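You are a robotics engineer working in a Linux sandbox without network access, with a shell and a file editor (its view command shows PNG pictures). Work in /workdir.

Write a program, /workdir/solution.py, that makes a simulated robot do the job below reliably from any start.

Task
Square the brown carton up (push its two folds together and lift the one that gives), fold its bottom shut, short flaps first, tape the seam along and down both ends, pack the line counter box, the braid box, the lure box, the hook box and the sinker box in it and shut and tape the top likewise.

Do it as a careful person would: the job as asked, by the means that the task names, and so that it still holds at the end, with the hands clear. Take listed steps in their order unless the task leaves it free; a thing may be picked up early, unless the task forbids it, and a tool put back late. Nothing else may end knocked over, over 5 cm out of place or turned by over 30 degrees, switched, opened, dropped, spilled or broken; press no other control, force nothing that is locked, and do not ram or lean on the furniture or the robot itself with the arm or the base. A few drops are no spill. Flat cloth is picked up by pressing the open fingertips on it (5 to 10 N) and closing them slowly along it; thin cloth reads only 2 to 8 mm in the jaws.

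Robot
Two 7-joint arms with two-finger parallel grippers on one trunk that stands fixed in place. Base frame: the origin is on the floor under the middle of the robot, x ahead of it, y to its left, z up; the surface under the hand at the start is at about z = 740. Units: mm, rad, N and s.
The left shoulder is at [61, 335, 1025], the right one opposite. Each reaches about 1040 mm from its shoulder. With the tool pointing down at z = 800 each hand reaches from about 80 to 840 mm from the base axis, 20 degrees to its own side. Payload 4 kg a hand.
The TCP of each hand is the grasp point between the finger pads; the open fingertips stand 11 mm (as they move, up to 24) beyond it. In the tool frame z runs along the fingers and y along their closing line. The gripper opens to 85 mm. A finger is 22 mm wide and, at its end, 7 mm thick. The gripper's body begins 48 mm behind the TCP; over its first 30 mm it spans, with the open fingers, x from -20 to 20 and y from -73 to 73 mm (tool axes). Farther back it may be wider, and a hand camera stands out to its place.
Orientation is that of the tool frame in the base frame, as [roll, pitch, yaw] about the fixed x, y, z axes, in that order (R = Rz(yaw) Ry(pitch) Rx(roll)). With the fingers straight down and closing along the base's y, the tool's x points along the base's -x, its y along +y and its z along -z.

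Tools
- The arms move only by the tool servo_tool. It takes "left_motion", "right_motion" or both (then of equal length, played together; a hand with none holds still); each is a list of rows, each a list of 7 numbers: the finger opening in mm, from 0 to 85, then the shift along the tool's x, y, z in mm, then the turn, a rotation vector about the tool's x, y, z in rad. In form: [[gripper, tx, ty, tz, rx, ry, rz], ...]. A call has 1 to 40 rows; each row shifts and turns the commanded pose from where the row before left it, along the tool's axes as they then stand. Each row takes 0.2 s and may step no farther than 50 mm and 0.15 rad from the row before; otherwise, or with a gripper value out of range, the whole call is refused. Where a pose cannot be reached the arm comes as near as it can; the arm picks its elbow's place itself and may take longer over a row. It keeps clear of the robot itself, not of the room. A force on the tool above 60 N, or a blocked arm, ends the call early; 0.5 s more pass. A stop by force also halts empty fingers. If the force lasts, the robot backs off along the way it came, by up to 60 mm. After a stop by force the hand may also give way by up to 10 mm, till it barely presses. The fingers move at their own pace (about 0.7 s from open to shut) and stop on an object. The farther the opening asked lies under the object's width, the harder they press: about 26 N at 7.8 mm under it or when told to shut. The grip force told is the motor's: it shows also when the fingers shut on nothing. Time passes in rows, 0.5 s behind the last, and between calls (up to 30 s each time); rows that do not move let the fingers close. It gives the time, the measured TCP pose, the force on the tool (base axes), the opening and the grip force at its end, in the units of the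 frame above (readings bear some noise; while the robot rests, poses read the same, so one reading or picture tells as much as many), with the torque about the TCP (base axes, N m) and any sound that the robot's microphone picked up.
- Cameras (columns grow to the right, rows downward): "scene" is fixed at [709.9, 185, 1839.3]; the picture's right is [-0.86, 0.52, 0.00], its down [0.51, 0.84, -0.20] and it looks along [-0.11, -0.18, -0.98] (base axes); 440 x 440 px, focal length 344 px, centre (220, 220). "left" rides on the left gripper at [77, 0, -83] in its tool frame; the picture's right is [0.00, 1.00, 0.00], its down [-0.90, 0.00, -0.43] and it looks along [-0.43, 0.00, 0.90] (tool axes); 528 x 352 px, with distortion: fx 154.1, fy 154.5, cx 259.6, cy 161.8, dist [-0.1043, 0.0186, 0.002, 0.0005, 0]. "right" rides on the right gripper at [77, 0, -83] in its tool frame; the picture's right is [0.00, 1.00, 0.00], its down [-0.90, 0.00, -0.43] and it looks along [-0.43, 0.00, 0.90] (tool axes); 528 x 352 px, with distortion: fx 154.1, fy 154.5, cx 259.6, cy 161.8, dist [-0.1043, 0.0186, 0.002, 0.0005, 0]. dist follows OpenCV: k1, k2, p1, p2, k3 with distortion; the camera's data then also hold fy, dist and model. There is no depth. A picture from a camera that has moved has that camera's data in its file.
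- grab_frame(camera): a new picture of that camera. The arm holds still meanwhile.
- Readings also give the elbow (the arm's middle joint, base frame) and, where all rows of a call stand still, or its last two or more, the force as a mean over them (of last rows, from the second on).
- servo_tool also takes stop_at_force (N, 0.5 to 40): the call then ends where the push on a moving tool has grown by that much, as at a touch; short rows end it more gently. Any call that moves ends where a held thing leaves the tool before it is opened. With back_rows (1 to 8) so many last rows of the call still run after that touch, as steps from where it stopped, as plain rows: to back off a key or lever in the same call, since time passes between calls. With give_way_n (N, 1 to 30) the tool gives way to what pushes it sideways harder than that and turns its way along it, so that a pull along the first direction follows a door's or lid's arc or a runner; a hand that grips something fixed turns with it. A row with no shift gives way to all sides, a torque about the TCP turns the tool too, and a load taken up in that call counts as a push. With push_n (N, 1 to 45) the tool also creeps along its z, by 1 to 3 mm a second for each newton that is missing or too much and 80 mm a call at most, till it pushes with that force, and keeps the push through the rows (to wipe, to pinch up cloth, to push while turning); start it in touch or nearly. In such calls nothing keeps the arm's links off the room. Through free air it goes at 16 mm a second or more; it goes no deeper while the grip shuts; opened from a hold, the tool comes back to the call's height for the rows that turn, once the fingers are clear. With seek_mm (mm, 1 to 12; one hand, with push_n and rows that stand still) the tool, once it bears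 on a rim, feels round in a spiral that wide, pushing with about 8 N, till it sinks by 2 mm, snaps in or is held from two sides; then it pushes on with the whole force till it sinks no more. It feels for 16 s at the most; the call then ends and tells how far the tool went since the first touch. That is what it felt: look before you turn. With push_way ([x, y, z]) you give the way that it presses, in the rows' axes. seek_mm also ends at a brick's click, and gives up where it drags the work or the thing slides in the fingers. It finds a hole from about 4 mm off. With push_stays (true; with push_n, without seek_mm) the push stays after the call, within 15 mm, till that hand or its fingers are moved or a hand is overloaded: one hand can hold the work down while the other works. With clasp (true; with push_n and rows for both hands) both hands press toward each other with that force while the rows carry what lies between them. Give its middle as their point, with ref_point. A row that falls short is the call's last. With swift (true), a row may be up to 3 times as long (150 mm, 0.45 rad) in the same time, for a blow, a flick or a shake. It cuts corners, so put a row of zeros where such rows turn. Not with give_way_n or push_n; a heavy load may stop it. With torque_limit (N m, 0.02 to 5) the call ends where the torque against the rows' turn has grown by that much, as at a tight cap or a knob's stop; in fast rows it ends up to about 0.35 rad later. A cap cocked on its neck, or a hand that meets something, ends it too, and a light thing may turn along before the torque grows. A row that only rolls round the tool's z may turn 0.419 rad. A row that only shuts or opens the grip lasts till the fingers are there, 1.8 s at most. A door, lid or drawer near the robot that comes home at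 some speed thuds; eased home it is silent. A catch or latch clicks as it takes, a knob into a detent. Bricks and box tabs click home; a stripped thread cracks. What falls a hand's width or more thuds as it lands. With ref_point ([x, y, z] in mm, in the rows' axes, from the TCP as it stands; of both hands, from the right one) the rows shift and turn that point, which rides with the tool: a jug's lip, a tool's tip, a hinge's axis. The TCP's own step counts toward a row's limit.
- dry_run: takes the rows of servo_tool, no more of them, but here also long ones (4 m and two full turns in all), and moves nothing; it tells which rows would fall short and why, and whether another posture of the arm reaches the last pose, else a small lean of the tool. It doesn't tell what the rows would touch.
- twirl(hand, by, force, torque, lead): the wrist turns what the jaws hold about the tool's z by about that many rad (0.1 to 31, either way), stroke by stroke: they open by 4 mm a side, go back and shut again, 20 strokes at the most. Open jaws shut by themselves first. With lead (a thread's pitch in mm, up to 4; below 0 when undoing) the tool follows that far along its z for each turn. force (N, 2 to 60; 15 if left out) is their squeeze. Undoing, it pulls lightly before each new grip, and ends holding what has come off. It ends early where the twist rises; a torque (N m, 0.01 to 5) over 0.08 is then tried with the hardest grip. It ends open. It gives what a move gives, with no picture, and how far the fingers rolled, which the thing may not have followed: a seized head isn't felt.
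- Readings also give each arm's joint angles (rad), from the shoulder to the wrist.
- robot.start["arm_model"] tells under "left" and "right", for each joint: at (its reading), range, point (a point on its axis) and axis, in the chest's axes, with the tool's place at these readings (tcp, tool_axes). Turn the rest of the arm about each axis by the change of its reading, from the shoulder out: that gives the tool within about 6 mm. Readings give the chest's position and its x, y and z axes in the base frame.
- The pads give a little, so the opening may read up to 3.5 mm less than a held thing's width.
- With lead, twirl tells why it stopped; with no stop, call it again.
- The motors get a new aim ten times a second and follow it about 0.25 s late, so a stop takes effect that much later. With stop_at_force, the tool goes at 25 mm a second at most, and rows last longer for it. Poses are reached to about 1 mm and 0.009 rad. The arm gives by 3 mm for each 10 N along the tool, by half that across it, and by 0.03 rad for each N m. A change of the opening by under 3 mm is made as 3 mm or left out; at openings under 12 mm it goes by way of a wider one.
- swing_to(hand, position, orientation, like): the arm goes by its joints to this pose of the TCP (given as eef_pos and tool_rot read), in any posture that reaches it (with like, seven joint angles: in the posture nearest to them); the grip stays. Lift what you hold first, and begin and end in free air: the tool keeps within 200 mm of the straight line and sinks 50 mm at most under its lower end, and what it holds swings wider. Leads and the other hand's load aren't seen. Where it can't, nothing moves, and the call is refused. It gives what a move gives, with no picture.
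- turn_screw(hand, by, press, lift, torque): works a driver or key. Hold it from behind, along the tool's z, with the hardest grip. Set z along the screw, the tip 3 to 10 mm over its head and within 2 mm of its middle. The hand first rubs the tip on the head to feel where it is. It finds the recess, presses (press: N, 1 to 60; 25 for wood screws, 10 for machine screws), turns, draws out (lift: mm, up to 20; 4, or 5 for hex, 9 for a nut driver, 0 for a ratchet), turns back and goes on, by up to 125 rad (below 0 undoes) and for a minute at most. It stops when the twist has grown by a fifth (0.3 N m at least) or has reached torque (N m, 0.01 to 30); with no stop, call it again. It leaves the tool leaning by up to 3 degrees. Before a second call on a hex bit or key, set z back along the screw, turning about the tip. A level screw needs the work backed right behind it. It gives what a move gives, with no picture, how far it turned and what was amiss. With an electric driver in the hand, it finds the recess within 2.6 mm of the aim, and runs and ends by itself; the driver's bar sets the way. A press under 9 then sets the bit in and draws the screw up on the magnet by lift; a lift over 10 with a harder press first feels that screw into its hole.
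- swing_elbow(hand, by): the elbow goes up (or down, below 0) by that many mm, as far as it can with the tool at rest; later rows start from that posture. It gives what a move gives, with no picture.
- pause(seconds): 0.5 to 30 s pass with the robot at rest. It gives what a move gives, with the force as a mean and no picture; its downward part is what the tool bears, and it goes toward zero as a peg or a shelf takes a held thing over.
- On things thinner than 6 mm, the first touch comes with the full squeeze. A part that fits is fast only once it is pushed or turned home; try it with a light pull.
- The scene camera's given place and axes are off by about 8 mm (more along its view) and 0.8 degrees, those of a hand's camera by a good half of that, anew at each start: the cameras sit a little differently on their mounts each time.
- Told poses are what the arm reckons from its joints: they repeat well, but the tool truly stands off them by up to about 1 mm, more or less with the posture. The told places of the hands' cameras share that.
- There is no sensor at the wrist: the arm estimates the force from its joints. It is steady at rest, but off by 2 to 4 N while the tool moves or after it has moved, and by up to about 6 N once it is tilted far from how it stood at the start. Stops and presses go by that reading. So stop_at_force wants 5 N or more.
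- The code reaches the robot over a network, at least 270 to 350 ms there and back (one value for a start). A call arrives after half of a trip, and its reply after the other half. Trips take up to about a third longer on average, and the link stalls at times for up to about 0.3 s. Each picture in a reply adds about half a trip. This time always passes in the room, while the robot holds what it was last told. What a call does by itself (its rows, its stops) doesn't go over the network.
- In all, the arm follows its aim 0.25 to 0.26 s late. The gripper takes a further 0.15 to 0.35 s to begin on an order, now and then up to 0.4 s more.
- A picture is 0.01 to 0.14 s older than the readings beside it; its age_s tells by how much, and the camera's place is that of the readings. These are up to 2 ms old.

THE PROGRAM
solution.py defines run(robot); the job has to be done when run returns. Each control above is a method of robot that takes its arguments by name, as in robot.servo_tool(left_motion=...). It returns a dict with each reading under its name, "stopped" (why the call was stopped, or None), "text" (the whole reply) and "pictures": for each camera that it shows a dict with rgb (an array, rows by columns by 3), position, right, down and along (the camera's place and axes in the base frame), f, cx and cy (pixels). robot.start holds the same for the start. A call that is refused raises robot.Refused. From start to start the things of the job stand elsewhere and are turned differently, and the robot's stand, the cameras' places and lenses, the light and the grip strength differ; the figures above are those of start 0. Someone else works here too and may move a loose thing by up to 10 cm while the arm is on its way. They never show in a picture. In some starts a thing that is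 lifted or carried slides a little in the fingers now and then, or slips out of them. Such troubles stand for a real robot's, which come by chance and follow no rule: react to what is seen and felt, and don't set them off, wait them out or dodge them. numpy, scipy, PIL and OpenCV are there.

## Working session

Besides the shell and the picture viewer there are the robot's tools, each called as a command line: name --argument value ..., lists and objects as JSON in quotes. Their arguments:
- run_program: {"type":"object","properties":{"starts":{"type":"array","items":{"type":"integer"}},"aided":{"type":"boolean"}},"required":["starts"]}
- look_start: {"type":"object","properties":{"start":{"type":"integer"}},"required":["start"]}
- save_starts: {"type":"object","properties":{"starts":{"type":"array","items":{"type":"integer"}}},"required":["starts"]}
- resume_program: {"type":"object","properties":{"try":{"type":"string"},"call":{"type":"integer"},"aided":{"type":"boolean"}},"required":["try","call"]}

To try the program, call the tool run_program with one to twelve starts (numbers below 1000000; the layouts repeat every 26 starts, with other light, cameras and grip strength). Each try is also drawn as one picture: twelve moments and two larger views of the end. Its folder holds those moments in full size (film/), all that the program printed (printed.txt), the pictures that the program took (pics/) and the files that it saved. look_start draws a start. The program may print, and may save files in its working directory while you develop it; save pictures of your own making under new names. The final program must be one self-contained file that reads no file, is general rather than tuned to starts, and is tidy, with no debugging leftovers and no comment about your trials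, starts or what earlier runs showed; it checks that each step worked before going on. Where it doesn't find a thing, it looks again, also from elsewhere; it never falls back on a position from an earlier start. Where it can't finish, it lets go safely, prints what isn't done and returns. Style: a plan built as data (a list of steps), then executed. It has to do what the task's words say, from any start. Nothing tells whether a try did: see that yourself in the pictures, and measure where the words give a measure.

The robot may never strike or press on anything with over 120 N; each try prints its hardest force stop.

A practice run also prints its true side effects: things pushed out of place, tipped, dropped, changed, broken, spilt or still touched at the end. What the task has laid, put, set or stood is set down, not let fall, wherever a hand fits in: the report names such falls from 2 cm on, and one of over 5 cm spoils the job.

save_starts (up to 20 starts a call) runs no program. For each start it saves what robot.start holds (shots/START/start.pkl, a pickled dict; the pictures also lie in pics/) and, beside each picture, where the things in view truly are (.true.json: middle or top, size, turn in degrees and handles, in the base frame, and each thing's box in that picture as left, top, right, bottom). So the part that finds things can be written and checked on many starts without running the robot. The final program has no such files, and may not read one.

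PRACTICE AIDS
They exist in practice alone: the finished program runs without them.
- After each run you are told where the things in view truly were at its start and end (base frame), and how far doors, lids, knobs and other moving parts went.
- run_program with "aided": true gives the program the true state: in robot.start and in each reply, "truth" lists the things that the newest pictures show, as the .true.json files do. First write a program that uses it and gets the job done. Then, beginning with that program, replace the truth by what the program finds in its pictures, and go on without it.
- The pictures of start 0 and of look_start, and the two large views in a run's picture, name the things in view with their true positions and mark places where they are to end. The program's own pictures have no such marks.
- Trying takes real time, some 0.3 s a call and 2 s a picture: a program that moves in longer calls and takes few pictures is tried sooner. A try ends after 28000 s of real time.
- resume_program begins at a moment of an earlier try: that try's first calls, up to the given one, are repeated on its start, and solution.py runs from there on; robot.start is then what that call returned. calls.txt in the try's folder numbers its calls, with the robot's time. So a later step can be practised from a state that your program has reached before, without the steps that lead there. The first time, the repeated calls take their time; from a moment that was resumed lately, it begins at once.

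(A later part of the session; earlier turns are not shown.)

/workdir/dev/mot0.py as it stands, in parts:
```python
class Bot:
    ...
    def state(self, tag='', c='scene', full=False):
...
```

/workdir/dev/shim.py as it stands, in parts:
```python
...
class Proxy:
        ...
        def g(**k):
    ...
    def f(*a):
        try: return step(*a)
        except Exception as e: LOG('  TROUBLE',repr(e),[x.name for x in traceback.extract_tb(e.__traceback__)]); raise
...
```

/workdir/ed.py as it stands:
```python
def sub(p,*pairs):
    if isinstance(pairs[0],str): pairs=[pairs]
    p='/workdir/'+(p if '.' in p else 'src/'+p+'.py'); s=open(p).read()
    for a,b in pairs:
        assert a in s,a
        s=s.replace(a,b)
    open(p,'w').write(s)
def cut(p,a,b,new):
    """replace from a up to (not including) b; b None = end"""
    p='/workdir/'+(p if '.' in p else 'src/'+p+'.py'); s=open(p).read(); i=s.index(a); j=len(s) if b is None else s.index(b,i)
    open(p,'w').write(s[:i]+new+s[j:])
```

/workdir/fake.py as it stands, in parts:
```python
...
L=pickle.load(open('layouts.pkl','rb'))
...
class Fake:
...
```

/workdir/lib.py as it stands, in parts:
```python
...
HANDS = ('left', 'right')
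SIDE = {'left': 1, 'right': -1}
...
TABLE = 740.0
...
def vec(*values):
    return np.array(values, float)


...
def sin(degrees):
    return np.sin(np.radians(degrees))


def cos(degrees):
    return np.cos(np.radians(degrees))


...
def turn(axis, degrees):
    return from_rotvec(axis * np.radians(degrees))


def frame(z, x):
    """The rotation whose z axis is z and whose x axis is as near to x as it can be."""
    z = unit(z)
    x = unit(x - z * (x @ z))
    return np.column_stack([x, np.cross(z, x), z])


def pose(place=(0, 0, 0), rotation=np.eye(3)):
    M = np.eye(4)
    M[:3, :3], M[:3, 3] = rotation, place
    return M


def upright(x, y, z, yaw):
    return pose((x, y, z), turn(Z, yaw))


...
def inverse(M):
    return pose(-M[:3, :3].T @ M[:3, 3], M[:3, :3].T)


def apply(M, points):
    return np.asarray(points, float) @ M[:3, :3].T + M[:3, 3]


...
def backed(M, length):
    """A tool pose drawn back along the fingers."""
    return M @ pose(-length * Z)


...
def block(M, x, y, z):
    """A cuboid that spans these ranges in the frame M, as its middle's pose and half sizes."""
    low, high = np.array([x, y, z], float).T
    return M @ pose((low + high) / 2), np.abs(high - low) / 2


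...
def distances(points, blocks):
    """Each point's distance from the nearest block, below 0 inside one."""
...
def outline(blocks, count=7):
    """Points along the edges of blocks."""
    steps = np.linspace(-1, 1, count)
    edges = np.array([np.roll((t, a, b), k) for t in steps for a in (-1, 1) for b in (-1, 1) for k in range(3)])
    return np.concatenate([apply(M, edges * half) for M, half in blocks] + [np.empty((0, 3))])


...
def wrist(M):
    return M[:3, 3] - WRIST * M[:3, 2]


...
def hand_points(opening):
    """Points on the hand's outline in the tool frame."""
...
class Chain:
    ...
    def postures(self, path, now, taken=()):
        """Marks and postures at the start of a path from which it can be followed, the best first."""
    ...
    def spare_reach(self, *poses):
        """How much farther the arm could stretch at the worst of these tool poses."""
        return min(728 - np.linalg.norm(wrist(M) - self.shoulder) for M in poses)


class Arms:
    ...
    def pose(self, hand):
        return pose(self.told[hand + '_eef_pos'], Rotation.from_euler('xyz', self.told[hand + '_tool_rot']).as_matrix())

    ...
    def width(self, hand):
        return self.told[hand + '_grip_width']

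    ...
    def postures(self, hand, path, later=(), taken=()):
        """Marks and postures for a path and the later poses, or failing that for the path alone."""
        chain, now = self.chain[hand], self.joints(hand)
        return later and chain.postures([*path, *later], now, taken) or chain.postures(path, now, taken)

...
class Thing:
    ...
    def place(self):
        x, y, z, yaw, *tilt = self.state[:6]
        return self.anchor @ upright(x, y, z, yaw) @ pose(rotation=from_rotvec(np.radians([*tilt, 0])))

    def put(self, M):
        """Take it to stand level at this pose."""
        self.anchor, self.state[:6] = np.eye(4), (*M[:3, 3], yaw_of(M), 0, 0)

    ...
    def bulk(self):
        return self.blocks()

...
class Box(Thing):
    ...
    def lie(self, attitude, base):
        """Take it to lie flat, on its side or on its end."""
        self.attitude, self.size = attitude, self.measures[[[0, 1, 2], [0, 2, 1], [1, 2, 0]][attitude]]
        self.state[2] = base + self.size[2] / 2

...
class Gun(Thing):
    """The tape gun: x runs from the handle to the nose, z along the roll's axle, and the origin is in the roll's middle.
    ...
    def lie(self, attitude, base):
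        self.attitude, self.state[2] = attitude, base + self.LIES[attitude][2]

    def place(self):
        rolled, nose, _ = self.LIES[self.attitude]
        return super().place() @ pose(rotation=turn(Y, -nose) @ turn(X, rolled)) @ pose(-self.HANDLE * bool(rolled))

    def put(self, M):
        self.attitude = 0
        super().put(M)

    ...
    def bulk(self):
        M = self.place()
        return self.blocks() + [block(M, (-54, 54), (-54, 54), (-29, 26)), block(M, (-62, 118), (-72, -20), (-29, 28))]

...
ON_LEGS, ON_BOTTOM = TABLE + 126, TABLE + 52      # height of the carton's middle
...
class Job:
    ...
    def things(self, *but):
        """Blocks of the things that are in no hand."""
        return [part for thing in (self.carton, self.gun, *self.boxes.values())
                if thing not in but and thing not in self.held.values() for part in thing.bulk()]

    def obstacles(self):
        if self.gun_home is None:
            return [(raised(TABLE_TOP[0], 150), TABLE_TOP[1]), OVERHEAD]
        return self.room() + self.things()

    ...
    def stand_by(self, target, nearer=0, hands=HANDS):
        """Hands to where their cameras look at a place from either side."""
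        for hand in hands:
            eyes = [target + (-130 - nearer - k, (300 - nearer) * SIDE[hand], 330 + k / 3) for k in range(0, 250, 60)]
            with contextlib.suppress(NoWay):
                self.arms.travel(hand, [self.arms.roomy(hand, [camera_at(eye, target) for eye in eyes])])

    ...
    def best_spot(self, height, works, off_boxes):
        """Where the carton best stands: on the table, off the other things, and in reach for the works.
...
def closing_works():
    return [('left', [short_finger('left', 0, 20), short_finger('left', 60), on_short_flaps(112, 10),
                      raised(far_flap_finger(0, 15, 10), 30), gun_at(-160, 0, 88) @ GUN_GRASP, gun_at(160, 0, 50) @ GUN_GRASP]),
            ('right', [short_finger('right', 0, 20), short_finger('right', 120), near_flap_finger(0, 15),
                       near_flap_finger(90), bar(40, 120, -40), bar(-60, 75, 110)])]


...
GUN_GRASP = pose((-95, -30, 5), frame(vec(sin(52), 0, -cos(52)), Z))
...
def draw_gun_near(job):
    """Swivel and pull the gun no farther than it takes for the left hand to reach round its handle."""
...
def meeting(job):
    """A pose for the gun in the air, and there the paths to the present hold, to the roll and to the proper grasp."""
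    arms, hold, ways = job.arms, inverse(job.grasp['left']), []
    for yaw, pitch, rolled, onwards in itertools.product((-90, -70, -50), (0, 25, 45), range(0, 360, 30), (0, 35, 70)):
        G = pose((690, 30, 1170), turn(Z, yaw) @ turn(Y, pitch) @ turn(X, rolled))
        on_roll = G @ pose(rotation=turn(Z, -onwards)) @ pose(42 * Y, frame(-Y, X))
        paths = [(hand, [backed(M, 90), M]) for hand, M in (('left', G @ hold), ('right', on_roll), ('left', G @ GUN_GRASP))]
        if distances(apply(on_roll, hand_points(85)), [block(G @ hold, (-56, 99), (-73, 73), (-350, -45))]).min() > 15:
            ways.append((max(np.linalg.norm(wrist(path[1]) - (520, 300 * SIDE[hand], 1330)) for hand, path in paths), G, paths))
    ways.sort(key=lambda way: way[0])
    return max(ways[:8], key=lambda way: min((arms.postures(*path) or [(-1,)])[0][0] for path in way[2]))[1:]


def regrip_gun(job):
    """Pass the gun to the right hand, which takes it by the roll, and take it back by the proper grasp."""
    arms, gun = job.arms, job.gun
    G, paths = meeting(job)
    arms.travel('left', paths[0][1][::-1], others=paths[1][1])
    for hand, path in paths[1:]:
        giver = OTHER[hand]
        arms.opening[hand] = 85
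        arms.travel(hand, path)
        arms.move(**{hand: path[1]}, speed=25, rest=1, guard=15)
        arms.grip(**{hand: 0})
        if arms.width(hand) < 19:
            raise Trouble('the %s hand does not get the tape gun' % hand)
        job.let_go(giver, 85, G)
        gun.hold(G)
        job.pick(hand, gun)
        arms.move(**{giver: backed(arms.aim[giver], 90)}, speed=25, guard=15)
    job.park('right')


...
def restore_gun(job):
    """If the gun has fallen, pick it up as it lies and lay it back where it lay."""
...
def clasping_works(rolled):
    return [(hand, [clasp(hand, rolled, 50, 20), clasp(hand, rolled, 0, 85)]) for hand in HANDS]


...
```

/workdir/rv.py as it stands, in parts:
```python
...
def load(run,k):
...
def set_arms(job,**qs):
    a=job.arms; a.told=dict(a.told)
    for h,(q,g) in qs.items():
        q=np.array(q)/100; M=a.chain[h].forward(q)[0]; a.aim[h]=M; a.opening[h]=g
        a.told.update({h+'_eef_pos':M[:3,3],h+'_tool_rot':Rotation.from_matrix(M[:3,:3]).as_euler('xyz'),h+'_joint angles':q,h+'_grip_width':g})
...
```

```bash
cd /workdir && sed -n 80,200p fake.py; cat > t_meet.py <<'E'
from rv import *
import time
job,V,l=load('057_start124',1)
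set_arms(job,left=([7,90,20,127,177,-72,-141],22.7),right=([-150,50,-67,193,-60,133,229],85))
a=job.arms
def holdof(att,lean,x=-95):
    up=turn(X,-90*att)@Z
    return pose(vec(x, -30, 0) + 5 * up, frame(sin(lean) * X - cos(lean) * up, np.sign(lean) * (X + up)))
def mark(h,M):
    if a.chain[h].spare_reach(M,backed(M,90))<10: return -1
    return (a.postures(h,[backed(M,90),M]) or [(-1,)])[0][0]
t=time.time()
rng=np.random.default_rng(int(sys.argv[1]))
for att,lean in eval(sys.argv[2]):
    hold=holdof(att,lean); C=[]
    for x,y,z,yaw,pitch,rolled,on in itertools.product((600,680,760),(-50,30),(1050,1150),(-110,-90,-70,-50,-30),(0,25,50,75),range(0,360,30),(0,35,70)):
        G=pose((x,y,z),turn(Z,yaw)@turn(Y,pitch)@turn(X,rolled)); R=G@pose(rotation=turn(Z,-on))@pose(42*Y,frame(-Y,X))
        Ms=[('left',G@hold),('right',R),('left',G@GUN_GRASP)]
        if min(a.chain[h].spare_reach(M,backed(M,90)) for h,M in Ms)<15: continue
        d=max(np.linalg.norm(wrist(M)-(500,270*SIDE[h],1250)) for h,M in Ms)
        C.append((d,(x,y,z,yaw,pitch,rolled,on),Ms))
    C.sort(key=lambda c:c[0]); print(att,lean,len(C),time.time()-t)
    for d,p,Ms in C[:14]:
        print('  %.0f'%d,p,['%.2f'%mark(h,M) for h,M in Ms],'%.0f'%distances(apply(Ms[1][1],hand_points(85)),[block(Ms[0][1],(-56,99),(-73,73),(-350,-45))]).min())
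E
python t_meet.py 0 "[(2,35),(1,25)]" > /tmp/a.txt & python t_meet.py 0 "[(3,10),(2,-5)]" > /tmp/b.txt; wait; cat /tmp/a.txt /tmp/b.txt
```

```text
    except Trouble:
        if len(sys.argv)<6:
            import rv; np.set_printoptions(precision=0); ch=a.chain[hand]; P=ch.postures(path,a.joints(hand),a.body(OTHER[hand])); print('  spare',[round(ch.spare_reach(M)) for M in path],'postures',len(P),'carton',job.carton.state[[0,1,3]],'gun',job.gun.state[[0,1,3]],job.gun_home[:2,3])
            for _,q in P[:2]: print('  ',100*q,end=' '); rv.rooms(job,hand,[q])
            if hasattr(f,'pre'): print('  before',f.pre)
            start,goal=a.aim[hand],path[0]; top=max(start[2,3],goal[2,3]); print('  now',start[:3,3],100*a.joints(hand),'turn',apart(start,goal))
            for extra in (None,0,100):
                via=[] if extra is None else [a.aloft(hand,M,top+extra-M[2,3]) for M in (start,goal)]
                lead=ch.follow([start]+via+[goal],a.joints(hand)); print('  ',extra,end=' '); rv.rooms(job,hand,lead[::2]) if lead is not None else print('no follow')
        raise
    f.pre=(100*a.joints(hand),a.aim[hand][:3,3]); t=a.chain[hand].follow(path,a.joints(hand)); ch=a.chain[hand]
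    r=-1 if t is None else np.minimum(t-ch.low,ch.high-t).min(0)
    if np.min(r)<0.05: f.low('limit q%d'%(np.argmin(r)+1),100*np.min(r))
Arms.travel=travel
for n in map(int,sys.argv[1:]):
    t0=time.time(); f=Fake(n); job=f.job=Job(f); l=L[n]; f.step=0; info=[]; tight=[]
    job.stand_by(vec(600,60,780))
    job.carton.put(upright(*l['o'],744,l['yaw'])@pose((185,0,0))); job.gun.put(upright(*l['hub'][:2],769,l['hub'][2])); job.gun_home=job.gun.place()
    for k,b in job.boxes.items():
        c,y,_=l['boxes'].get(k,((300,0),0,0)); b.put(upright(*c,b.state[2],y))
    job.box_places=[b.place()[:2,3] for b in job.boxes.values()]
    job.edge=upright(*l['edge'][0],740,l['edge'][1]); job.leaflet=upright(*l['leaf'][0],740,l['leaf'][1]+180)
    job.leaflet=job.leaflet@pose((apply(inverse(job.leaflet),job.gun.place()[:3,3])[0]+130,0,0))
    try:
        for f.step,(name,step,*d) in list(enumerate(PLAN))[1:]:
            c0=job.carton.state[[0,1,3]].copy(); g0=job.gun.state[[0,1,3]].copy(); step(job,*d)
            if f.step==1: info.append('slide %s r%.0f'%(job.carton.state[[0,1,3]]-c0,room_to_square(job,flat_frame(job.carton),outline(job.things(job.carton),9))))
            if f.step==2: info.append('gun %s'%((job.gun.state[[0,1,3]]-g0+180)%360-180))
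            if f.step in (4,8): info.append('%s'%job.carton.state[[0,1,3]]); tight.append('%s'%job.carton.state[[0,1,3]]+' '.join('%d:%.0f'%(k,v) for k,v in enumerate(job.dbg) if v<0))
    except Trouble as e: info.append('TROUBLE %d %s in %s'%(f.step,e,[x.name+':%d'%x.lineno for x in traceback.extract_tb(e.__traceback__)][1:-1]))
    print(n,*LOGS,end=' '); LOGS.clear()
    print(*tight,*(info if len(sys.argv)<5 else [x for x in info if 'TROUBLE' in x]),'sw',f.sw,'%.0fs'%(time.time()-t0),*['%d %s %s %.0f;'%(*k,v) for k,v in f.notes.items()],flush=True)
2 35 450 0.8927145004272461
  267 (600, -50, 1050, -50, 25, 180, 0) ['0.09', '-1.00', '-0.04'] 39
  273 (600, 30, 1150, -70, 0, 240, 70) ['0.10', '0.19', '0.04'] 82
  273 (600, -50, 1150, -50, 0, 210, 35) ['0.22', '0.22', '0.14'] 69
  274 (600, 30, 1150, -50, 0, 210, 35) ['0.22', '0.25', '0.14'] 69
  276 (600, -50, 1150, -70, 0, 210, 35) ['0.21', '0.24', '0.02'] 69
  276 (600, -50, 1150, -70, 0, 210, 70) ['0.21', '0.26', '0.02'] 82
  278 (600, 30, 1050, -50, 25, 180, 0) ['0.16', '-1.00', '0.01'] 39
  279 (680, 30, 1150, -50, 0, 210, 35) ['0.22', '0.21', '0.03'] 69
  280 (680, 30, 1150, -30, 0, 210, 0) ['0.21', '0.19', '0.18'] 39
  280 (600, -50, 1150, -70, 0, 240, 70) ['0.23', '0.17', '0.07'] 82
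  282 (680, -50, 1150, -50, 0, 210, 0) ['0.22', '0.07', '0.09'] 39
  283 (600, 30, 1150, -50, 0, 210, 70) ['0.22', '0.02', '0.14'] 82
  286 (600, 30, 1050, -50, 25, 180, 35) ['0.16', '0.20', '0.01'] 69
  287 (680, -50, 1150, -50, 0, 210, 35) ['0.22', '0.22', '0.09'] 69
1 25 1473 5.756018400192261
  193 (600, 30, 1150, -90, 25, 150, 35) ['0.22', '0.04', '0.24'] 42
  193 (600, 30, 1150, -90, 25, 150, 70) ['0.22', '0.26', '0.24'] 62
  199 (600, -50, 1050, -110, 25, 120, 35) ['0.19', '0.15', '0.27'] 42
  205 (680, 30, 1050, -70, 25, 120, 0) ['0.19', '0.22', '0.06'] -2
  205 (680, 30, 1050, -70, 25, 120, 35) ['0.19', '0.25', '0.06'] 42
  205 (680, 30, 1150, -70, 25, 180, 35) ['0.24', '0.23', '0.13'] 42
  207 (760, 30, 1150, -70, 25, 150, 0) ['0.22', '0.20', '0.27'] -2
  207 (760, 30, 1150, -70, 25, 150, 35) ['0.22', '0.25', '0.27'] 42
  207 (680, -50, 1150, -90, 25, 150, 0) ['0.23', '0.19', '0.26'] -2
  207 (680, -50, 1150, -90, 25, 150, 35) ['0.23', '0.23', '0.26'] 42
  207 (600, -50, 1050, -110, 25, 120, 0) ['0.19', '0.13', '0.27'] -2
  208 (680, 30, 1050, -90, 25, 120, 0) ['0.19', '0.21', '0.28'] -2
  208 (680, 30, 1050, -90, 25, 120, 35) ['0.19', '0.25', '0.28'] 42
  214 (600, 30, 1050, -90, 25, 120, 0) ['0.20', '0.21', '0.26'] -2
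3 10 467 0.895991325378418
  211 (600, -50, 1150, -50, 50, 150, 0) ['0.07', '0.27', '0.14'] 125
  211 (680, 30, 1150, -30, 50, 150, 0) ['0.13', '0.25', '0.25'] 125
  214 (600, -50, 1150, -50, 50, 150, 35) ['0.07', '0.26', '0.14'] 120
  216 (600, 30, 1050, -90, 75, 90, 0) ['0.14', '0.25', '0.20'] 125
  218 (600, 30, 1150, -110, 50, 60, 35) ['0.11', '0.24', '0.28'] 120
  221 (600, -50, 1050, -50, 75, 150, 0) ['0.11', '0.26', '0.20'] 125
  225 (600, 30, 1150, -110, 25, 30, 70) ['-0.02', '0.23', '0.21'] 104
  226 (600, 30, 1050, -110, 75, 60, 0) ['0.15', '0.23', '0.18'] 125
  230 (600, 30, 1050, -30, 50, 180, 0) ['-0.04', '0.15', '-0.15'] 125
  230 (600, -50, 1150, -90, 50, 90, 0) ['0.08', '0.23', '0.27'] 125
  230 (600, -50, 1150, -90, 50, 90, 35) ['0.08', '0.24', '0.27'] 120
  231 (600, -50, 1150, -110, 50, 60, 35) ['0.11', '0.25', '0.26'] 120
  232 (600, 30, 1150, -70, 50, 90, 35) ['0.10', '0.05', '0.22'] 120
  233 (600, -50, 1050, -70, 75, 120, 0) ['0.14', '0.28', '0.21'] 125
2 -5 112 6.066420078277588
  299 (600, 30, 1150, -70, 0, 210, 35) ['0.17', '0.21', '0.02'] 43
  299 (600, 30, 1150, -70, 0, 210, 70) ['0.17', '0.26', '0.02'] 60
  321 (600, 30, 1150, -70, 0, 240, 70) ['0.07', '0.19', '0.04'] 60
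  339 (600, -50, 1150, -90, 0, 210, 35) ['0.18', '-1.00', '-0.09'] 43
  339 (600, -50, 1150, -90, 0, 210, 70) ['0.18', '0.29', '-0.09'] 60
  344 (600, 30, 1050, -70, 0, 240, 70) ['0.14', '0.12', '-0.06'] 60
  353 (600, 30, 1150, -90, 0, 210, 35) ['0.19', '-0.20', '-0.19'] 43
  353 (600, 30, 1150, -90, 0, 210, 70) ['0.19', '0.28', '-0.19'] 60
  356 (600, 30, 1150, -70, 0, 240, 35) ['0.07', '0.07', '0.04'] 43
  363 (680, -50, 1150, -70, 0, 240, 70) ['0.07', '0.04', '-0.03'] 60
  364 (600, 30, 1150, -70, 0, 270, 70) ['0.10', '0.09', '0.05'] 60
  365 (600, -50, 1050, -50, 0, 210, 35) ['0.02', '0.12', '0.05'] 43
  368 (680, -50, 1150, -70, 0, 240, 35) ['0.07', '0.08', '-0.03'] 43
  369 (600, 30, 1050, -50, 0, 210, 35) ['0.06', '0.17', '-0.01'] 43
```

```bash
cd /workdir && python - <<'E'
from ed import *
cut('70_shut','    arms, hold, ways = job.arms, inverse(job.grasp[\'left\']), []','def regrip_gun','''    arms, hold, ways = job.arms, inverse(job.grasp['left']), []
    for x, yaw, pitch, rolled, onwards in itertools.product((600, 680), range(-110, -29, 20), (0, 25, 50), range(0, 360, 30), (0, 35, 70)):
        G = pose((x, 30, 1150), turn(Z, yaw) @ turn(Y, pitch) @ turn(X, rolled))
        on_roll = G @ pose(rotation=turn(Z, -onwards)) @ pose(42 * Y, frame(-Y, X))
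        paths = [(hand, [backed(M, 90), M]) for hand, M in (('left', G @ hold), ('right', on_roll), ('left', G @ GUN_GRASP))]
        room = distances(apply(on_roll, hand_points(85)), [block(G @ hold, (-56, 99), (-73, 73), (-350, -45))]).min()
        if min(room, *(arms.chain[hand].spare_reach(*path) for hand, path in paths)) > 15:
            ways.append((max(np.linalg.norm(wrist(path[1]) - (500, 270 * SIDE[hand], 1250)) for hand, path in paths), G, paths))
    ways.sort(key=lambda way: way[0])
    return max(ways[:16], key=lambda way: min((arms.postures(*path) or [(-1,)])[0][0] for path in way[2]))[1:]


''')
E
cat ed.py; grep -n "def meeting" -A16 src/70_shut.py; grep -n "def regrip_gun" src/70_shut.py
cat src/*.py > lib.py
cat > t_drop.py <<'E'
import sys
args=sys.argv[1:]; sys.argv=['x']; 
src=open('fake.py').read().split('for n in map(int,sys.argv[1:])')[0]; exec(src); sys.argv=['x']*3
rng=np.random.default_rng(int(args[0]))
def reply(s,text=''):
    r=_rep(s,text)
    for h in HANDS:
        if s.g[h]==0:
            M=inverse(s.job.gun.place())@s.M[h]
            r[h+'_grip_width']=50 if h=='right' else np.abs(M[:3,1])@(0,22,32)
    return r
_rep=Fake.reply; Fake.reply=reply
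for k in range(int(args[1])):
    n=int(rng.integers(26)); t0=time.time(); f=Fake(n); job=f.job=Job(f); l=L[n]; f.step=5
    job.stand_by(vec(600,60,780))
    job.gun.put(upright(*l['hub'][:2],769,l['hub'][2])); job.gun_home=job.gun.place()
    for kk,b in job.boxes.items():
        c,y,_=l['boxes'].get(kk,((300,0),0,0)); b.put(upright(*c,b.state[2],y))
    job.box_places=[b.place()[:2,3] for b in job.boxes.values()]
    job.edge=upright(*l['edge'][0],740,l['edge'][1]); job.leaflet=upright(*l['leaf'][0],740,l['leaf'][1]+180)
    job.leaflet=job.leaflet@pose((apply(inverse(job.leaflet),job.gun.place()[:3,3])[0]+130,0,0))
    job.carton.put(upright(300,-700,744,0))
    draw_gun_near(job); job.gun_rest=job.gun.place()
    job.carton.lying=False; job.carton.state[6:]=[90]+[55]*4+[0]*4
    job.carton.put(job.best_spot(ON_LEGS,closing_works()+clasping_works(0),20))
    att=int(rng.integers(4)); g=job.gun; home=apply(g.place(),Gun.HANDLE); yaw=g.state[3]
    for _ in range(999):
        g.lie(att,TABLE); u=rng.uniform(); g.state[:2]=home[:2]*u+(1-u)*vec(650,330)+rng.normal(0,40,2); g.state[3]=-90*(1-u)+u*((yaw+180)%360-180)+rng.normal(0,25)
        if att==0: g.state[:2]+=g.state[:2]-apply(g.place(),Gun.HANDLE)[:2]
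        P=outline(g.bulk(),9)
        if distances(P,job.things(g)+job.room()[2:]).min()>3 and apply(inverse(job.edge),P)[:,1].max()<40: break
    g.fallen=True; info='%d att %d %s car %s'%(n,att,np.r_[apply(g.place(),Gun.HANDLE)[:2],g.state[3]],job.carton.state[[0,1,3]])
    try: restore_gun(job)
    except Trouble as e: info+=' TROUBLE %s in %s'%(e,[x.name+':%d'%x.lineno for x in traceback.extract_tb(e.__traceback__)][1:-1])
    print(info,'sw',f.sw,'%.0fs'%(time.time()-t0),*['%s %s %.0f;'%(*k[1:],v) for k,v in f.notes.items()],flush=True)
E
timeout 550 python t_drop.py 0 10 > /tmp/a.txt 2>&1 & timeout 550 python t_drop.py 1 10 > /tmp/b.txt 2>&1; wait; cat /tmp/a.txt /tmp/b.txt
```

```text
def sub(p,*pairs):
    if isinstance(pairs[0],str): pairs=[pairs]
    p='/workdir/'+(p if '.' in p else 'src/'+p+'.py'); s=open(p).read()
    for a,b in pairs:
        assert a in s,a
        s=s.replace(a,b)
    open(p,'w').write(s)
def cut(p,a,b,new):
    """replace from a up to (not including) b; b None = end"""
    p='/workdir/'+(p if '.' in p else 'src/'+p+'.py'); s=open(p).read(); i=s.index(a); j=len(s) if b is None else s.index(b,i)
    open(p,'w').write(s[:i]+new+s[j:])
279:def meeting(job):
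280-    """A pose for the gun in the air, and there the paths to the present hold, to the roll and to the proper grasp."""
281-    arms, hold, ways = job.arms, inverse(job.grasp['left']), []
282-    for x, yaw, pitch, rolled, onwards in itertools.product((600, 680), range(-110, -29, 20), (0, 25, 50), range(0, 360, 30), (0, 35, 70)):
283-        G = pose((x, 30, 1150), turn(Z, yaw) @ turn(Y, pitch) @ turn(X, rolled))
284-        on_roll = G @ pose(rotation=turn(Z, -onwards)) @ pose(42 * Y, frame(-Y, X))
285-        paths = [(hand, [backed(M, 90), M]) for hand, M in (('left', G @ hold), ('right', on_roll), ('left', G @ GUN_GRASP))]
286-        room = distances(apply(on_roll, hand_points(85)), [block(G @ hold, (-56, 99), (-73, 73), (-350, -45))]).min()
287-        if min(room, *(arms.chain[hand].spare_reach(*path) for hand, path in paths)) > 15:
288-            ways.append((max(np.linalg.norm(wrist(path[1]) - (500, 270 * SIDE[hand], 1250)) for hand, path in paths), G, paths))
289-    ways.sort(key=lambda way: way[0])
290-    return max(ways[:16], key=lambda way: min((arms.postures(*path) or [(-1,)])[0][0] for path in way[2]))[1:]
291-
292-
293-def regrip_gun(job):
294-    """Pass the gun to the right hand, which takes it by the roll, and take it back by the proper grasp."""
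295-    arms, gun = job.arms, job.gun
293:def regrip_gun(job):
  spare [-66, -62, -62, -62, -75] postures 0 carton [620.  90.  95.] gun [874. 389. -72.] [939. 274.]
  before (array([-93.,  40.,  12., 195., -78., 155., 255.]), array([ 371., -425., 1020.]))
  now [ 471.  357. 1257.] [-24.  21.  50. 126. -88. 188. 170.] turn (np.float64(563.3738506532783), np.float64(7.524409947250809))
   None no follow
   0 no follow
   100 no follow
22 att 2 [874. 389. -72.] car [620.  90.  95.] TROUBLE the left arm finds no way to [861. 428. 856.] in ['restore_gun:1751', 'lift_gun:1642', 'travel:79'] sw 1 4s
14 att 3 [819. 202. -67.] car [580.  90.  95.] sw 3 7s regrip_gun limit q7 3;
2 att 1 [763. 293. -86.] car [640.  70.  90.] sw 3 9s lift_gun l hand-thing -8; lift_gun l table 0;
13 att 2 [781. 221. -24.] car [610.  20.  80.] sw 3 10s regrip_gun l arm-thing -1;
17 att 2 [793. 311. -68.] car [650.  90.  95.] sw 1 8s regrip_gun l arm-thing -39;
  spare [108, 78] postures 8 carton [580. 110. 100.] gun [0. 0. 0.] [991.  64.]
   [ -41.   73.  -55.  112.  218. -146.  140.] [ 612.  115. 1203.] 48 load-things; 
   [ -51.   80.  -81.  112.  -78.  136. -183.] [ 612.  115. 1203.] 48 load-things; 
  before (array([ 196., -174.,  174.,  140.,   35.,   58.,  150.]), array([728., 418., 821.]))
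  now [ 718.  430. 1201.] [ 196. -111.  154.  119.   12.   90.  106.] turn (np.float64(331.54248327835325), np.float64(173.2838749560498))
   None no follow
   0 no follow
   100 no follow
8 att 3 [782. 358. -48.] car [580. 110. 100.] TROUBLE the left arm finds no way to [ 612.  115. 1203.] in ['restore_gun:1753', 'regrip_gun:1715', 'travel:79'] sw 0 16s
  spare [143, 115] postures 6 carton [610. 130. 105.] gun [0. 0. 0.] [1039.  159.]
   [ -72.   79. -130.  128.  -33.  110. -117.] [ 575.  107. 1212.] 175 arm-room; 
   [ -33.   49.  -35.  130. -101.  141.  -77.] [ 575.  107. 1212.] 116 arm-room; 
  before (array([-56., 121., -54., 186.,  63., -87.,  35.]), array([752., 291., 821.]))
  now [ 575.  107. 1212.] [ -72.   79. -130.  128.  -33.  110. -117.] turn (np.float64(0.0), np.float64(4.6661968386038455e-14))
   None [ 575.  107. 1212.] 175 arm-room; 
   0 [ 575.  107. 1212.] 175 arm-room; [ 575.  107. 1212.] 175 arm-room; 
   100 [ 575.  107. 1212.] 175 arm-room; [ 575.  107. 1311.] 75 arm-room; [ 575.  107. 1261.] 125 arm-room; 
  spare [169, 200, 199, 191, 154] postures 7 carton [610. 130. 105.] gun [600.  30. -50.] [1039.  159.]
   [  58.   68.   13.  143.   -5.  112. -272.] [509.  91. 884.] -2 hand-things; 
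   [  80.   71.   52.  145.  -32.  115. -251.] [509.  91. 884.] -2 hand-things; 
  before (array([-92.,  40.,  14., 195., -78., 156., 255.]), array([ 371., -425., 1020.]))
  now [ 509.   91. 1064.] [  74.   57.   47.  107.  -20.  163. -260.] turn (np.float64(180.0000000000001), np.float64(0.0))
   None [ 509.   91. 1064.] 95 hand-things; [509.  91. 944.] -1 hand-things; 
   0 [ 509.   91. 1064.] 95 hand-things; [ 509.   91. 1064.] 95 hand-things; [509.  91. 944.] -1 hand-things; 
   100 [ 509.   91. 1064.] 95 hand-things; [ 509.   92. 1163.] 40 arm-room; [ 509.   91. 1108.] 96 arm-room; [509.  91. 996.] 40 hand-things; [509.  91. 884.] -2 hand-things; 
10 att 3 [825. 259. -24.] car [610. 130. 105.] TROUBLE the left arm finds no way to [509.  91. 884.] in ['restore_gun:1751', 'lift_gun:1642', 'travel:79'] sw 21 10s
  spare [140, 112] postures 7 carton [660.  90.  95.] gun [0. 0. 0.] [1040.   92.]
   [ -70.   74. -120.  128.  -44.  112. -110.] [ 575.  107. 1212.] 172 arm-room; 
   [ -74.   92. -154.  128.   -5.  106. -137.] [ 575.  107. 1212.] 175 arm-room; 
  before (array([-51., 127., -64., 170.,  57., -74.,  40.]), array([800., 261., 821.]))
  now [ 575.  107. 1212.] [ -70.   74. -120.  128.  -44.  112. -110.] turn (np.float64(0.0), np.float64(2.1053357597815104e-15))
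   None [ 575.  107. 1212.] 172 arm-room; 
   0 [ 575.  107. 1212.] 172 arm-room; [ 575.  107. 1212.] 172 arm-room; 
   100 [ 575.  107. 1212.] 172 arm-room; [ 575.  107. 1311.] 75 arm-room; [ 575.  107. 1261.] 125 arm-room; 
19 att 3 [873. 229. -24.] car [660.  90.  95.] sw 8 14s lift_gun limit q4 3;
  spare [94, 120] postures 7 carton [660. 100. 100.] gun [0. 0. 0.] [1113.  111.]
   [-28.  25. -59. 105. -19. 133. 251.] [ 572.  150. 1280.] -16 arm-room; 
   [  3.  21. -11. 106. -37. 136. 261.] [ 572.  150. 1280.] -16 arm-room; 
  before (array([ -33.,   85.,  -37.,  127., -124.,  156., -140.]), array([ 610., -102., 1152.]))
  now [ 615.  202. 1357.] [ -45.   84.  -79.   42.  -76.  181. -228.] turn (np.float64(102.01630623839769), np.float64(90.00000000000001))
   None no follow
   0 no follow
   100 no follow
25 att 3 [929. 261. -49.] car [660. 100. 100.] TROUBLE the left arm finds no way to [ 572.  150. 1280.] in ['restore_gun:1753', 'regrip_gun:1719', 'travel:79'] sw 7 15s
  spare [299, 233, 237, 281, 324] postures 7 carton [660.  70.  90.] gun [735. 257. -39.] [1126.   47.]
   [ -19.  111.   30.  193. -211.  146.  290.] [673. 306. 821.] 44 hand-things; 
   [-72. 117. -45. 191. 120. -87.   7.] [673. 306. 821.] 44 hand-things; 
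  before (array([-119.,   42.,  -24.,  193.,  -71.,  145.,  244.]), array([ 371., -425., 1020.]))
  now [856. 196. 813.] [   5.  114.   17.  139. -218.   79.  248.] turn (np.float64(214.34325826300878), np.float64(9.932915878965524))
   None [856. 196. 813.] -27 hand-things; [764. 251. 817.] -0 hand-things; [673. 306. 821.] 44 hand-things; 
   0 [856. 196. 813.] -27 hand-things; [810. 223. 821.] -20 hand-things; [719. 279. 821.] 22 hand-things; [673. 306. 821.] 44 hand-things; 
   100 [856. 196. 813.] -27 hand-things; [856. 196. 921.] 22 hand-things; [764. 251. 921.] 32 hand-things; [673. 306. 921.] 81 hand-things; [673. 306. 821.] 44 hand-things; 
21 att 3 [735. 257. -39.] car [660.  70.  90.] TROUBLE the left arm finds no way to [673. 306. 821.] in ['restore_gun:1751', 'lift_gun:1642', 'travel:79'] sw 1 9s
12 att 2 [922. 145. -25.] car [650.  90.  95.] sw 3 10s regrip_gun l arm-thing -1;
22 att 1 [829. 363. -51.] car [620.  90.  95.] sw 1 8s regrip_gun limit q3 3;
  spare [93, 119] postures 7 carton [620.  90.  95.] gun [0. 0. 0.] [939. 274.]
   [-28.  25. -59. 105. -19. 133. 251.] [ 572.  150. 1280.] -16 arm-room; 
   [  3.  21. -11. 106. -37. 136. 261.] [ 572.  150. 1280.] -16 arm-room; 
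  before (array([ -33.,   85.,  -37.,  127., -124.,  156., -140.]), array([ 610., -102., 1152.]))
  now [ 615.  202. 1357.] [ -45.   84.  -80.   42.  -76.  181. -227.] turn (np.float64(102.01630623839752), np.float64(90.00000000000001))
   None no follow
   0 no follow
   100 no follow
22 att 3 [722. 336. -81.] car [620.  90.  95.] TROUBLE the left arm finds no way to [ 572.  150. 1280.] in ['restore_gun:1753', 'regrip_gun:1719', 'travel:79'] sw 3 14s
3 att 1 [674. 284. -91.] car [520.  90.  95.] sw 2 8s regrip_gun limit q7 3; lay_gun_down limit q3 3;
  spare [93, 118] postures 7 carton [600. 140. 110.] gun [0. 0. 0.] [1054.   90.]
   [-28.  25. -59. 105. -19. 133. 251.] [ 572.  150. 1280.] -16 arm-room; 
   [  3.  21. -11. 106. -37. 136. 261.] [ 572.  150. 1280.] -16 arm-room; 
  before (array([ -33.,   85.,  -37.,  127., -124.,  156., -140.]), array([ 610., -102., 1152.]))
  now [ 615.  202. 1357.] [ -45.   84.  -80.   42.  -76.  181. -228.] turn (np.float64(102.01630623839775), np.float64(90.00000000000001))
   None no follow
   0 no follow
   100 no follow
0 att 3 [852. 180. -48.] car [600. 140. 110.] TROUBLE the left arm finds no way to [ 572.  150. 1280.] in ['restore_gun:1753', 'regrip_gun:1719', 'travel:79'] sw 3 14s
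  spare [-24, -27, -25, -24, -26] postures 0 carton [580. 110. 100.] gun [857. 186. -78.] [991.  64.]
  before (array([-122.,   43.,  -28.,  194.,  -71.,  144.,  243.]), array([ 371., -425., 1020.]))
  now [ 471.  357. 1257.] [166. -66. 136. 127.   2. 152.  99.] turn (np.float64(565.007556058182), np.float64(20.818925151177687))
   None no follow
   0 no follow
   100 no follow
8 att 3 [857. 186. -78.] car [580. 110. 100.] TROUBLE the left arm finds no way to [838. 274. 835.] in ['restore_gun:1751', 'lift_gun:1642', 'travel:79'] sw 0 4s
9 att 2 [812. 269. -38.] car [560. 160. 110.] sw 0 7s regrip_gun l arm-thing -38;
  spare [91, 117] postures 7 carton [660.  90.  95.] gun [0. 0. 0.] [1040.   92.]
   [-28.  25. -59. 105. -19. 133. 251.] [ 572.  150. 1280.] -16 arm-room; 
   [  3.  21. -11. 106. -37. 136. 261.] [ 572.  150. 1280.] -16 arm-room; 
  before (array([ -57.,  102.,  -96.,  126.,  -83.,  126., -158.]), array([ 610., -102., 1152.]))
  now [ 615.  202. 1357.] [ -45.   84.  -80.   42.  -76.  181. -227.] turn (np.float64(102.01630623839772), np.float64(90.00000000000001))
   None no follow
   0 no follow
   100 no follow
19 att 3 [733. 276. -59.] car [660.  90.  95.] TROUBLE the left arm finds no way to [ 572.  150. 1280.] in ['restore_gun:1753', 'regrip_gun:1719', 'travel:79'] sw 4 13s
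5 att 3 [706. 302. -61.] car [620. 110. 100.] sw 3 7s regrip_gun limit q7 3;
25 att 3 [837. 286. -67.] car [660. 100. 100.] sw 3 8s regrip_gun limit q7 3;
```

```bash
cd /workdir && python - <<'E'
from ed import *
sub('70_shut',("    return max(ways[:16], key=lambda way: min((arms.postures(*path) or [(-1,)])[0][0] for path in way[2]))[1:]",
"""    around = job.obstacles()
    return max(ways[:16], key=lambda way: min((arms.postures(*path, taken=around) or [(-1,)])[0][0] for path in way[2]))[1:]"""))
sub('t_drop.py',("""            r[h+'_grip_width']=50 if h=='right' else np.abs(M[:3,1])@(0,22,32)
""","""            r[h+'_grip_width']=W.setdefault(h,50 if h=='right' else np.abs(M[:3,1])@(0,22,32))
        else: W.pop(h,None)
"""),("_rep=Fake.reply;","W={}; _rep=Fake.reply;"),("sys.argv=['x']*3","sys.argv=['x']*int(args[2])"))
E
cat src/*.py > lib.py
timeout 570 python t_drop.py 0 24 7 > /tmp/a.txt 2>&1 & timeout 570 python t_drop.py 1 24 7 > /tmp/b.txt 2>&1; wait; cat /tmp/a.txt /tmp/b.txt | sort -k3,3n | cut -c1-200
```

```text
15 att 0 [749. 256. -42.] car [630.  90.  95.] sw 2 7s
18 att 0 [762. 264. -41.] car [600. 120. 105.] sw 1 1s
20 att 0 [840. 123. -49.] car [590.  70.  90.] sw 0 1s
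21 att 0 [788. 261. -70.] car [660.  70.  90.] sw 1 2s
23 att 0 [754. 306. -57.] car [640.  90.  95.] sw 1 1s
25 att 0 [955. 172. -40.] car [660. 100. 100.] sw 2 7s regrip_gun limit q7 3;
25 att 0 [988. 194. -45.] car [660. 100. 100.] TROUBLE the left arm finds no way to [934. 248. 842.] in ['restore_gun:1752', 'lift_gun:1642', 'travel:79'] sw 1 4s
7 att 0 [761. 272. -80.] car [630.  90.  95.] sw 0 1s
11 att 1 [788. 193. -19.] car [640.  40.  85.] sw 9 9s lift_gun l hand-thing -8; lift_gun l table -0; let_go l hand-thing -3;
13 att 1 [806. 186. -48.] car [610.  20.  80.] sw 1 9s regrip_gun limit q3 3; lay_gun_down limit q3 3;
14 att 1 [802. 262. -55.] car [580.  90.  95.] sw 1 8s regrip_gun limit q3 3; lay_gun_down limit q3 3;
16 att 1 [712. 222. -49.] car [620.  30.  80.] sw 3 8s
16 att 1 [902.   6. -17.] car [620.  30.  80.] sw 7 10s lift_gun l arm-thing -19; lay_gun_down limit q5 3;
19 att 1 [911. 103. -19.] car [660.  90.  95.] sw 0 8s lift_gun l arm-thing -19; regrip_gun limit q7 3; lay_gun_down limit q1 3;
2 att 1 [763. 293. -86.] car [640.  70.  90.] sw 3 10s lift_gun l hand-thing -8; lift_gun l table 0;
21 att 1 [933. 166. -48.] car [660.  70.  90.] sw 1 9s regrip_gun limit q3 3; lay_gun_down limit q3 3;
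22 att 1 [829. 363. -51.] car [620.  90.  95.] sw 1 8s regrip_gun limit q3 3;
25 att 1 [727. 350. -65.] car [660. 100. 100.] sw 3 7s
3 att 1 [674. 284. -91.] car [520.  90.  95.] sw 2 9s regrip_gun limit q7 3; lay_gun_down limit q3 3;
3 att 1 [675. 315. -66.] car [520.  90.  95.] sw 3 7s
5 att 1 [812. 275. -49.] car [620. 110. 100.] sw 1 8s regrip_gun limit q7 3; lay_gun_down limit q3 3;
6 att 1 [766. 224. -20.] car [620. 140. 105.] sw 3 7s lift_gun l hand-thing -7;
8 att 1 [869. 121. -56.] car [580. 110. 100.] sw 2 8s regrip_gun limit q3 3; lay_gun_down limit q3 5;
12 att 2 [922. 145. -25.] car [650.  90.  95.] sw 3 10s regrip_gun l arm-thing -1;
13 att 2 [781. 221. -24.] car [610.  20.  80.] sw 3 10s regrip_gun l arm-thing -1;
17 att 2 [793. 311. -68.] car [650.  90.  95.] sw 9 10s
18 att 2 [859. 204.  -7.] car [600. 120. 105.] sw 5 17s
2 att 2 [752. 252. -22.] car [640.  70.  90.] sw 8 10s
22 att 2 [874. 389. -72.] car [620.  90.  95.] TROUBLE the left arm finds no way to [861. 428. 856.] in ['restore_gun:1752', 'lift_gun:1642', 'travel:79'] sw 1 4s
4 att 2 [749. 248. -67.] car [620.  90.  95.] sw 9 12s
9 att 2 [812. 269. -38.] car [560. 160. 110.] TROUBLE the left arm finds no way to [ 607.  209. 1146.] in ['restore_gun:1754', 'regrip_gun:1720', 'travel:79'] sw 0 16s regrip_gun limit q7 3;
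0 att 3 [852. 180. -48.] car [600. 140. 110.] sw 1 6s lay_gun_down limit q5 3;
10 att 3 [825. 259. -24.] car [610. 130. 105.] sw 9 7s
13 att 3 [901.  16.   3.] car [610.  20.  80.] sw 6 10s lay_gun_down limit q7 3;
14 att 3 [819. 202. -67.] car [580.  90.  95.] sw 1 6s
19 att 3 [733. 276. -59.] car [660.  90.  95.] sw 0 7s lay_gun_down limit q5 3;
19 att 3 [791. 208. -47.] car [660.  90.  95.] sw 8 10s lift_gun l hand-thing -7;
19 att 3 [873. 229. -24.] car [660.  90.  95.] sw 10 8s
2 att 3 [770. 226. -47.] car [640.  70.  90.] sw 3 7s
21 att 3 [735. 257. -39.] car [660.  70.  90.] TROUBLE the left arm finds no way to [673. 306. 821.] in ['restore_gun:1752', 'lift_gun:1642', 'travel:79'] sw 1 9s
22 att 3 [722. 336. -81.] car [620.  90.  95.] sw 2 7s
22 att 3 [824. 346. -86.] car [620.  90.  95.] TROUBLE the left arm finds no way to [825. 342. 893.] in ['restore_gun:1752', 'lift_gun:1642', 'travel:79'] sw 1 4s
24 att 3 [882.  92. -31.] car [600.   0.  75.] sw 0 7s lay_gun_down limit q5 3;
25 att 3 [837. 286. -67.] car [660. 100. 100.] sw 1 7s
25 att 3 [929. 261. -49.] car [660. 100. 100.] sw 1 7s lay_gun_down limit q5 3;
5 att 3 [706. 302. -61.] car [620. 110. 100.] sw 1 6s
8 att 3 [782. 358. -48.] car [580. 110. 100.] sw 1 7s
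8 att 3 [857. 186. -78.] car [580. 110. 100.] TROUBLE the left arm finds no way to [838. 274. 835.] in ['restore_gun:1752', 'lift_gun:1642', 'travel:79'] sw 0 4s
```

```bash
cd /workdir && grep -n "fallen" src/*.py | grep -v "^src/70\|^src/30" ; cat src/90_plan.py; cat res.py
```

```text
src/50_job.py:114:        if thing.fallen:
src/50_job.py:135:            thing.fallen |= attempt > 0
src/50_job.py:141:        self.held[hand], self.grasp[hand], thing.fallen = thing, tool @ thing.place(), False
src/80_pack.py:154:    if not box.fallen and (fit(21, 3, range(-12, 13, 4)) > (0.4, 0.1)).all():
src/80_pack.py:160:        box.fallen = False
src/80_pack.py:209:    """After a box has slipped out of a hand: whether it has fallen into the carton."""
src/80_pack.py:211:    box.fallen = True
src/90_plan.py:41:                job.held[hand].fallen = True


# ---------------------------------------------------------------- the plan

# A box's slot is its x in the carton and its row: -1 is the far one, 1 the near one.
PLAN = [
    ('look round', look_round),
    ('slide the flat carton to a free place', slide_flat),
    ('bring the tape gun within reach', draw_gun_near),
    ('square the carton up', square_up),
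    ('stand the carton bottom up', stand_up),
    ('fold the short flaps of the bottom', fold_short_flaps),
    ('fold the long flaps of the bottom', fold_long_flaps),
    ('tape the bottom', tape_seam),
    ('turn the carton over', turn_over),
    ('pack the line counter box', pack, 'line counter box', (-48, -1)),
    ('pack the braid box', pack, 'braid box', (48, -1)),
    ('pack the lure box', pack, 'lure box', (-38, 1)),
    ('pack the hook box', pack, 'hook box', (60, 1)),
    ('pack the sinker box', pack, 'sinker box', (-2, 1)),
    ('fold the short flaps of the top', fold_short_flaps),
    ('fold the long flaps of the top', fold_long_flaps),
    ('tape the top', tape_seam),
    ('push the tape gun back to its place', push_gun_home),
    ('take the hands away', clear_hands),
]


def withdraw(job):
    """Set down what is held, draw the hands back and see how the carton stands, as far as all that can be done."""
    arms = job.arms
    with contextlib.suppress(Trouble, job.robot.Refused):
        if job.held.get('left') is job.gun:
            lay_gun_down(job)
    for hand in HANDS:
        with contextlib.suppress(Trouble, job.robot.Refused):
            if hand in job.held:
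                arms.go(**{hand: raised(arms.aim[hand], TABLE - arms.aim[hand][2, 3])}, speed=25, guard=8)
        with contextlib.suppress(Trouble, job.robot.Refused):
            if hand in job.held:
                job.held[hand].fallen = True
                job.let_go(hand, min(arms.width(hand) + 10, 85), job.under(hand, job.held[hand].state[2]))
            arms.go(**{hand: backed(arms.aim[hand], 80)}, speed=25, guard=15)
            job.park(hand)
    if job.gun_home is not None:
        with contextlib.suppress(Trouble, job.robot.Refused):
            job.see_carton(job.carton.any_shape(), HANDS)


def carry_out(job, name, step, *details):
    """Do one step of the plan, if need be afresh; False if it cannot be done."""
    for _ in range(TRIES):
        try:
            step(job, *details)
            return True
        except (Trouble, job.robot.Refused) as trouble:
            print('Could not %s: %s.' % (name, trouble))
            withdraw(job)
    return False


def run(robot):
    job = Job(robot)
    for number, entry in enumerate(PLAN):
        if not carry_out(job, *entry):
            print('Not done: %s.' % '; '.join(name for name, *_ in PLAN[number:]))
            return
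    print('The carton is packed and taped.')
# res.py run_folder first [last] [exp]: builds a resume program, prints the call to resume from
import sys,pickle,base64,subprocess
st=pickle.load(open(f'runs/{sys.argv[1]}/dev.pkl','rb'))['states'][int(sys.argv[2])]
open('/tmp/res.py','w').write(f"FIRST,LAST={sys.argv[2]},{sys.argv[3] if len(sys.argv)>3 else 99}\nSTATE={base64.b64encode(pickle.dumps(st))!r}\n")
subprocess.run(['./mk.sh','dev','/tmp/res.py']+sys.argv[4:]); print('resume at call',st['calls'])
```

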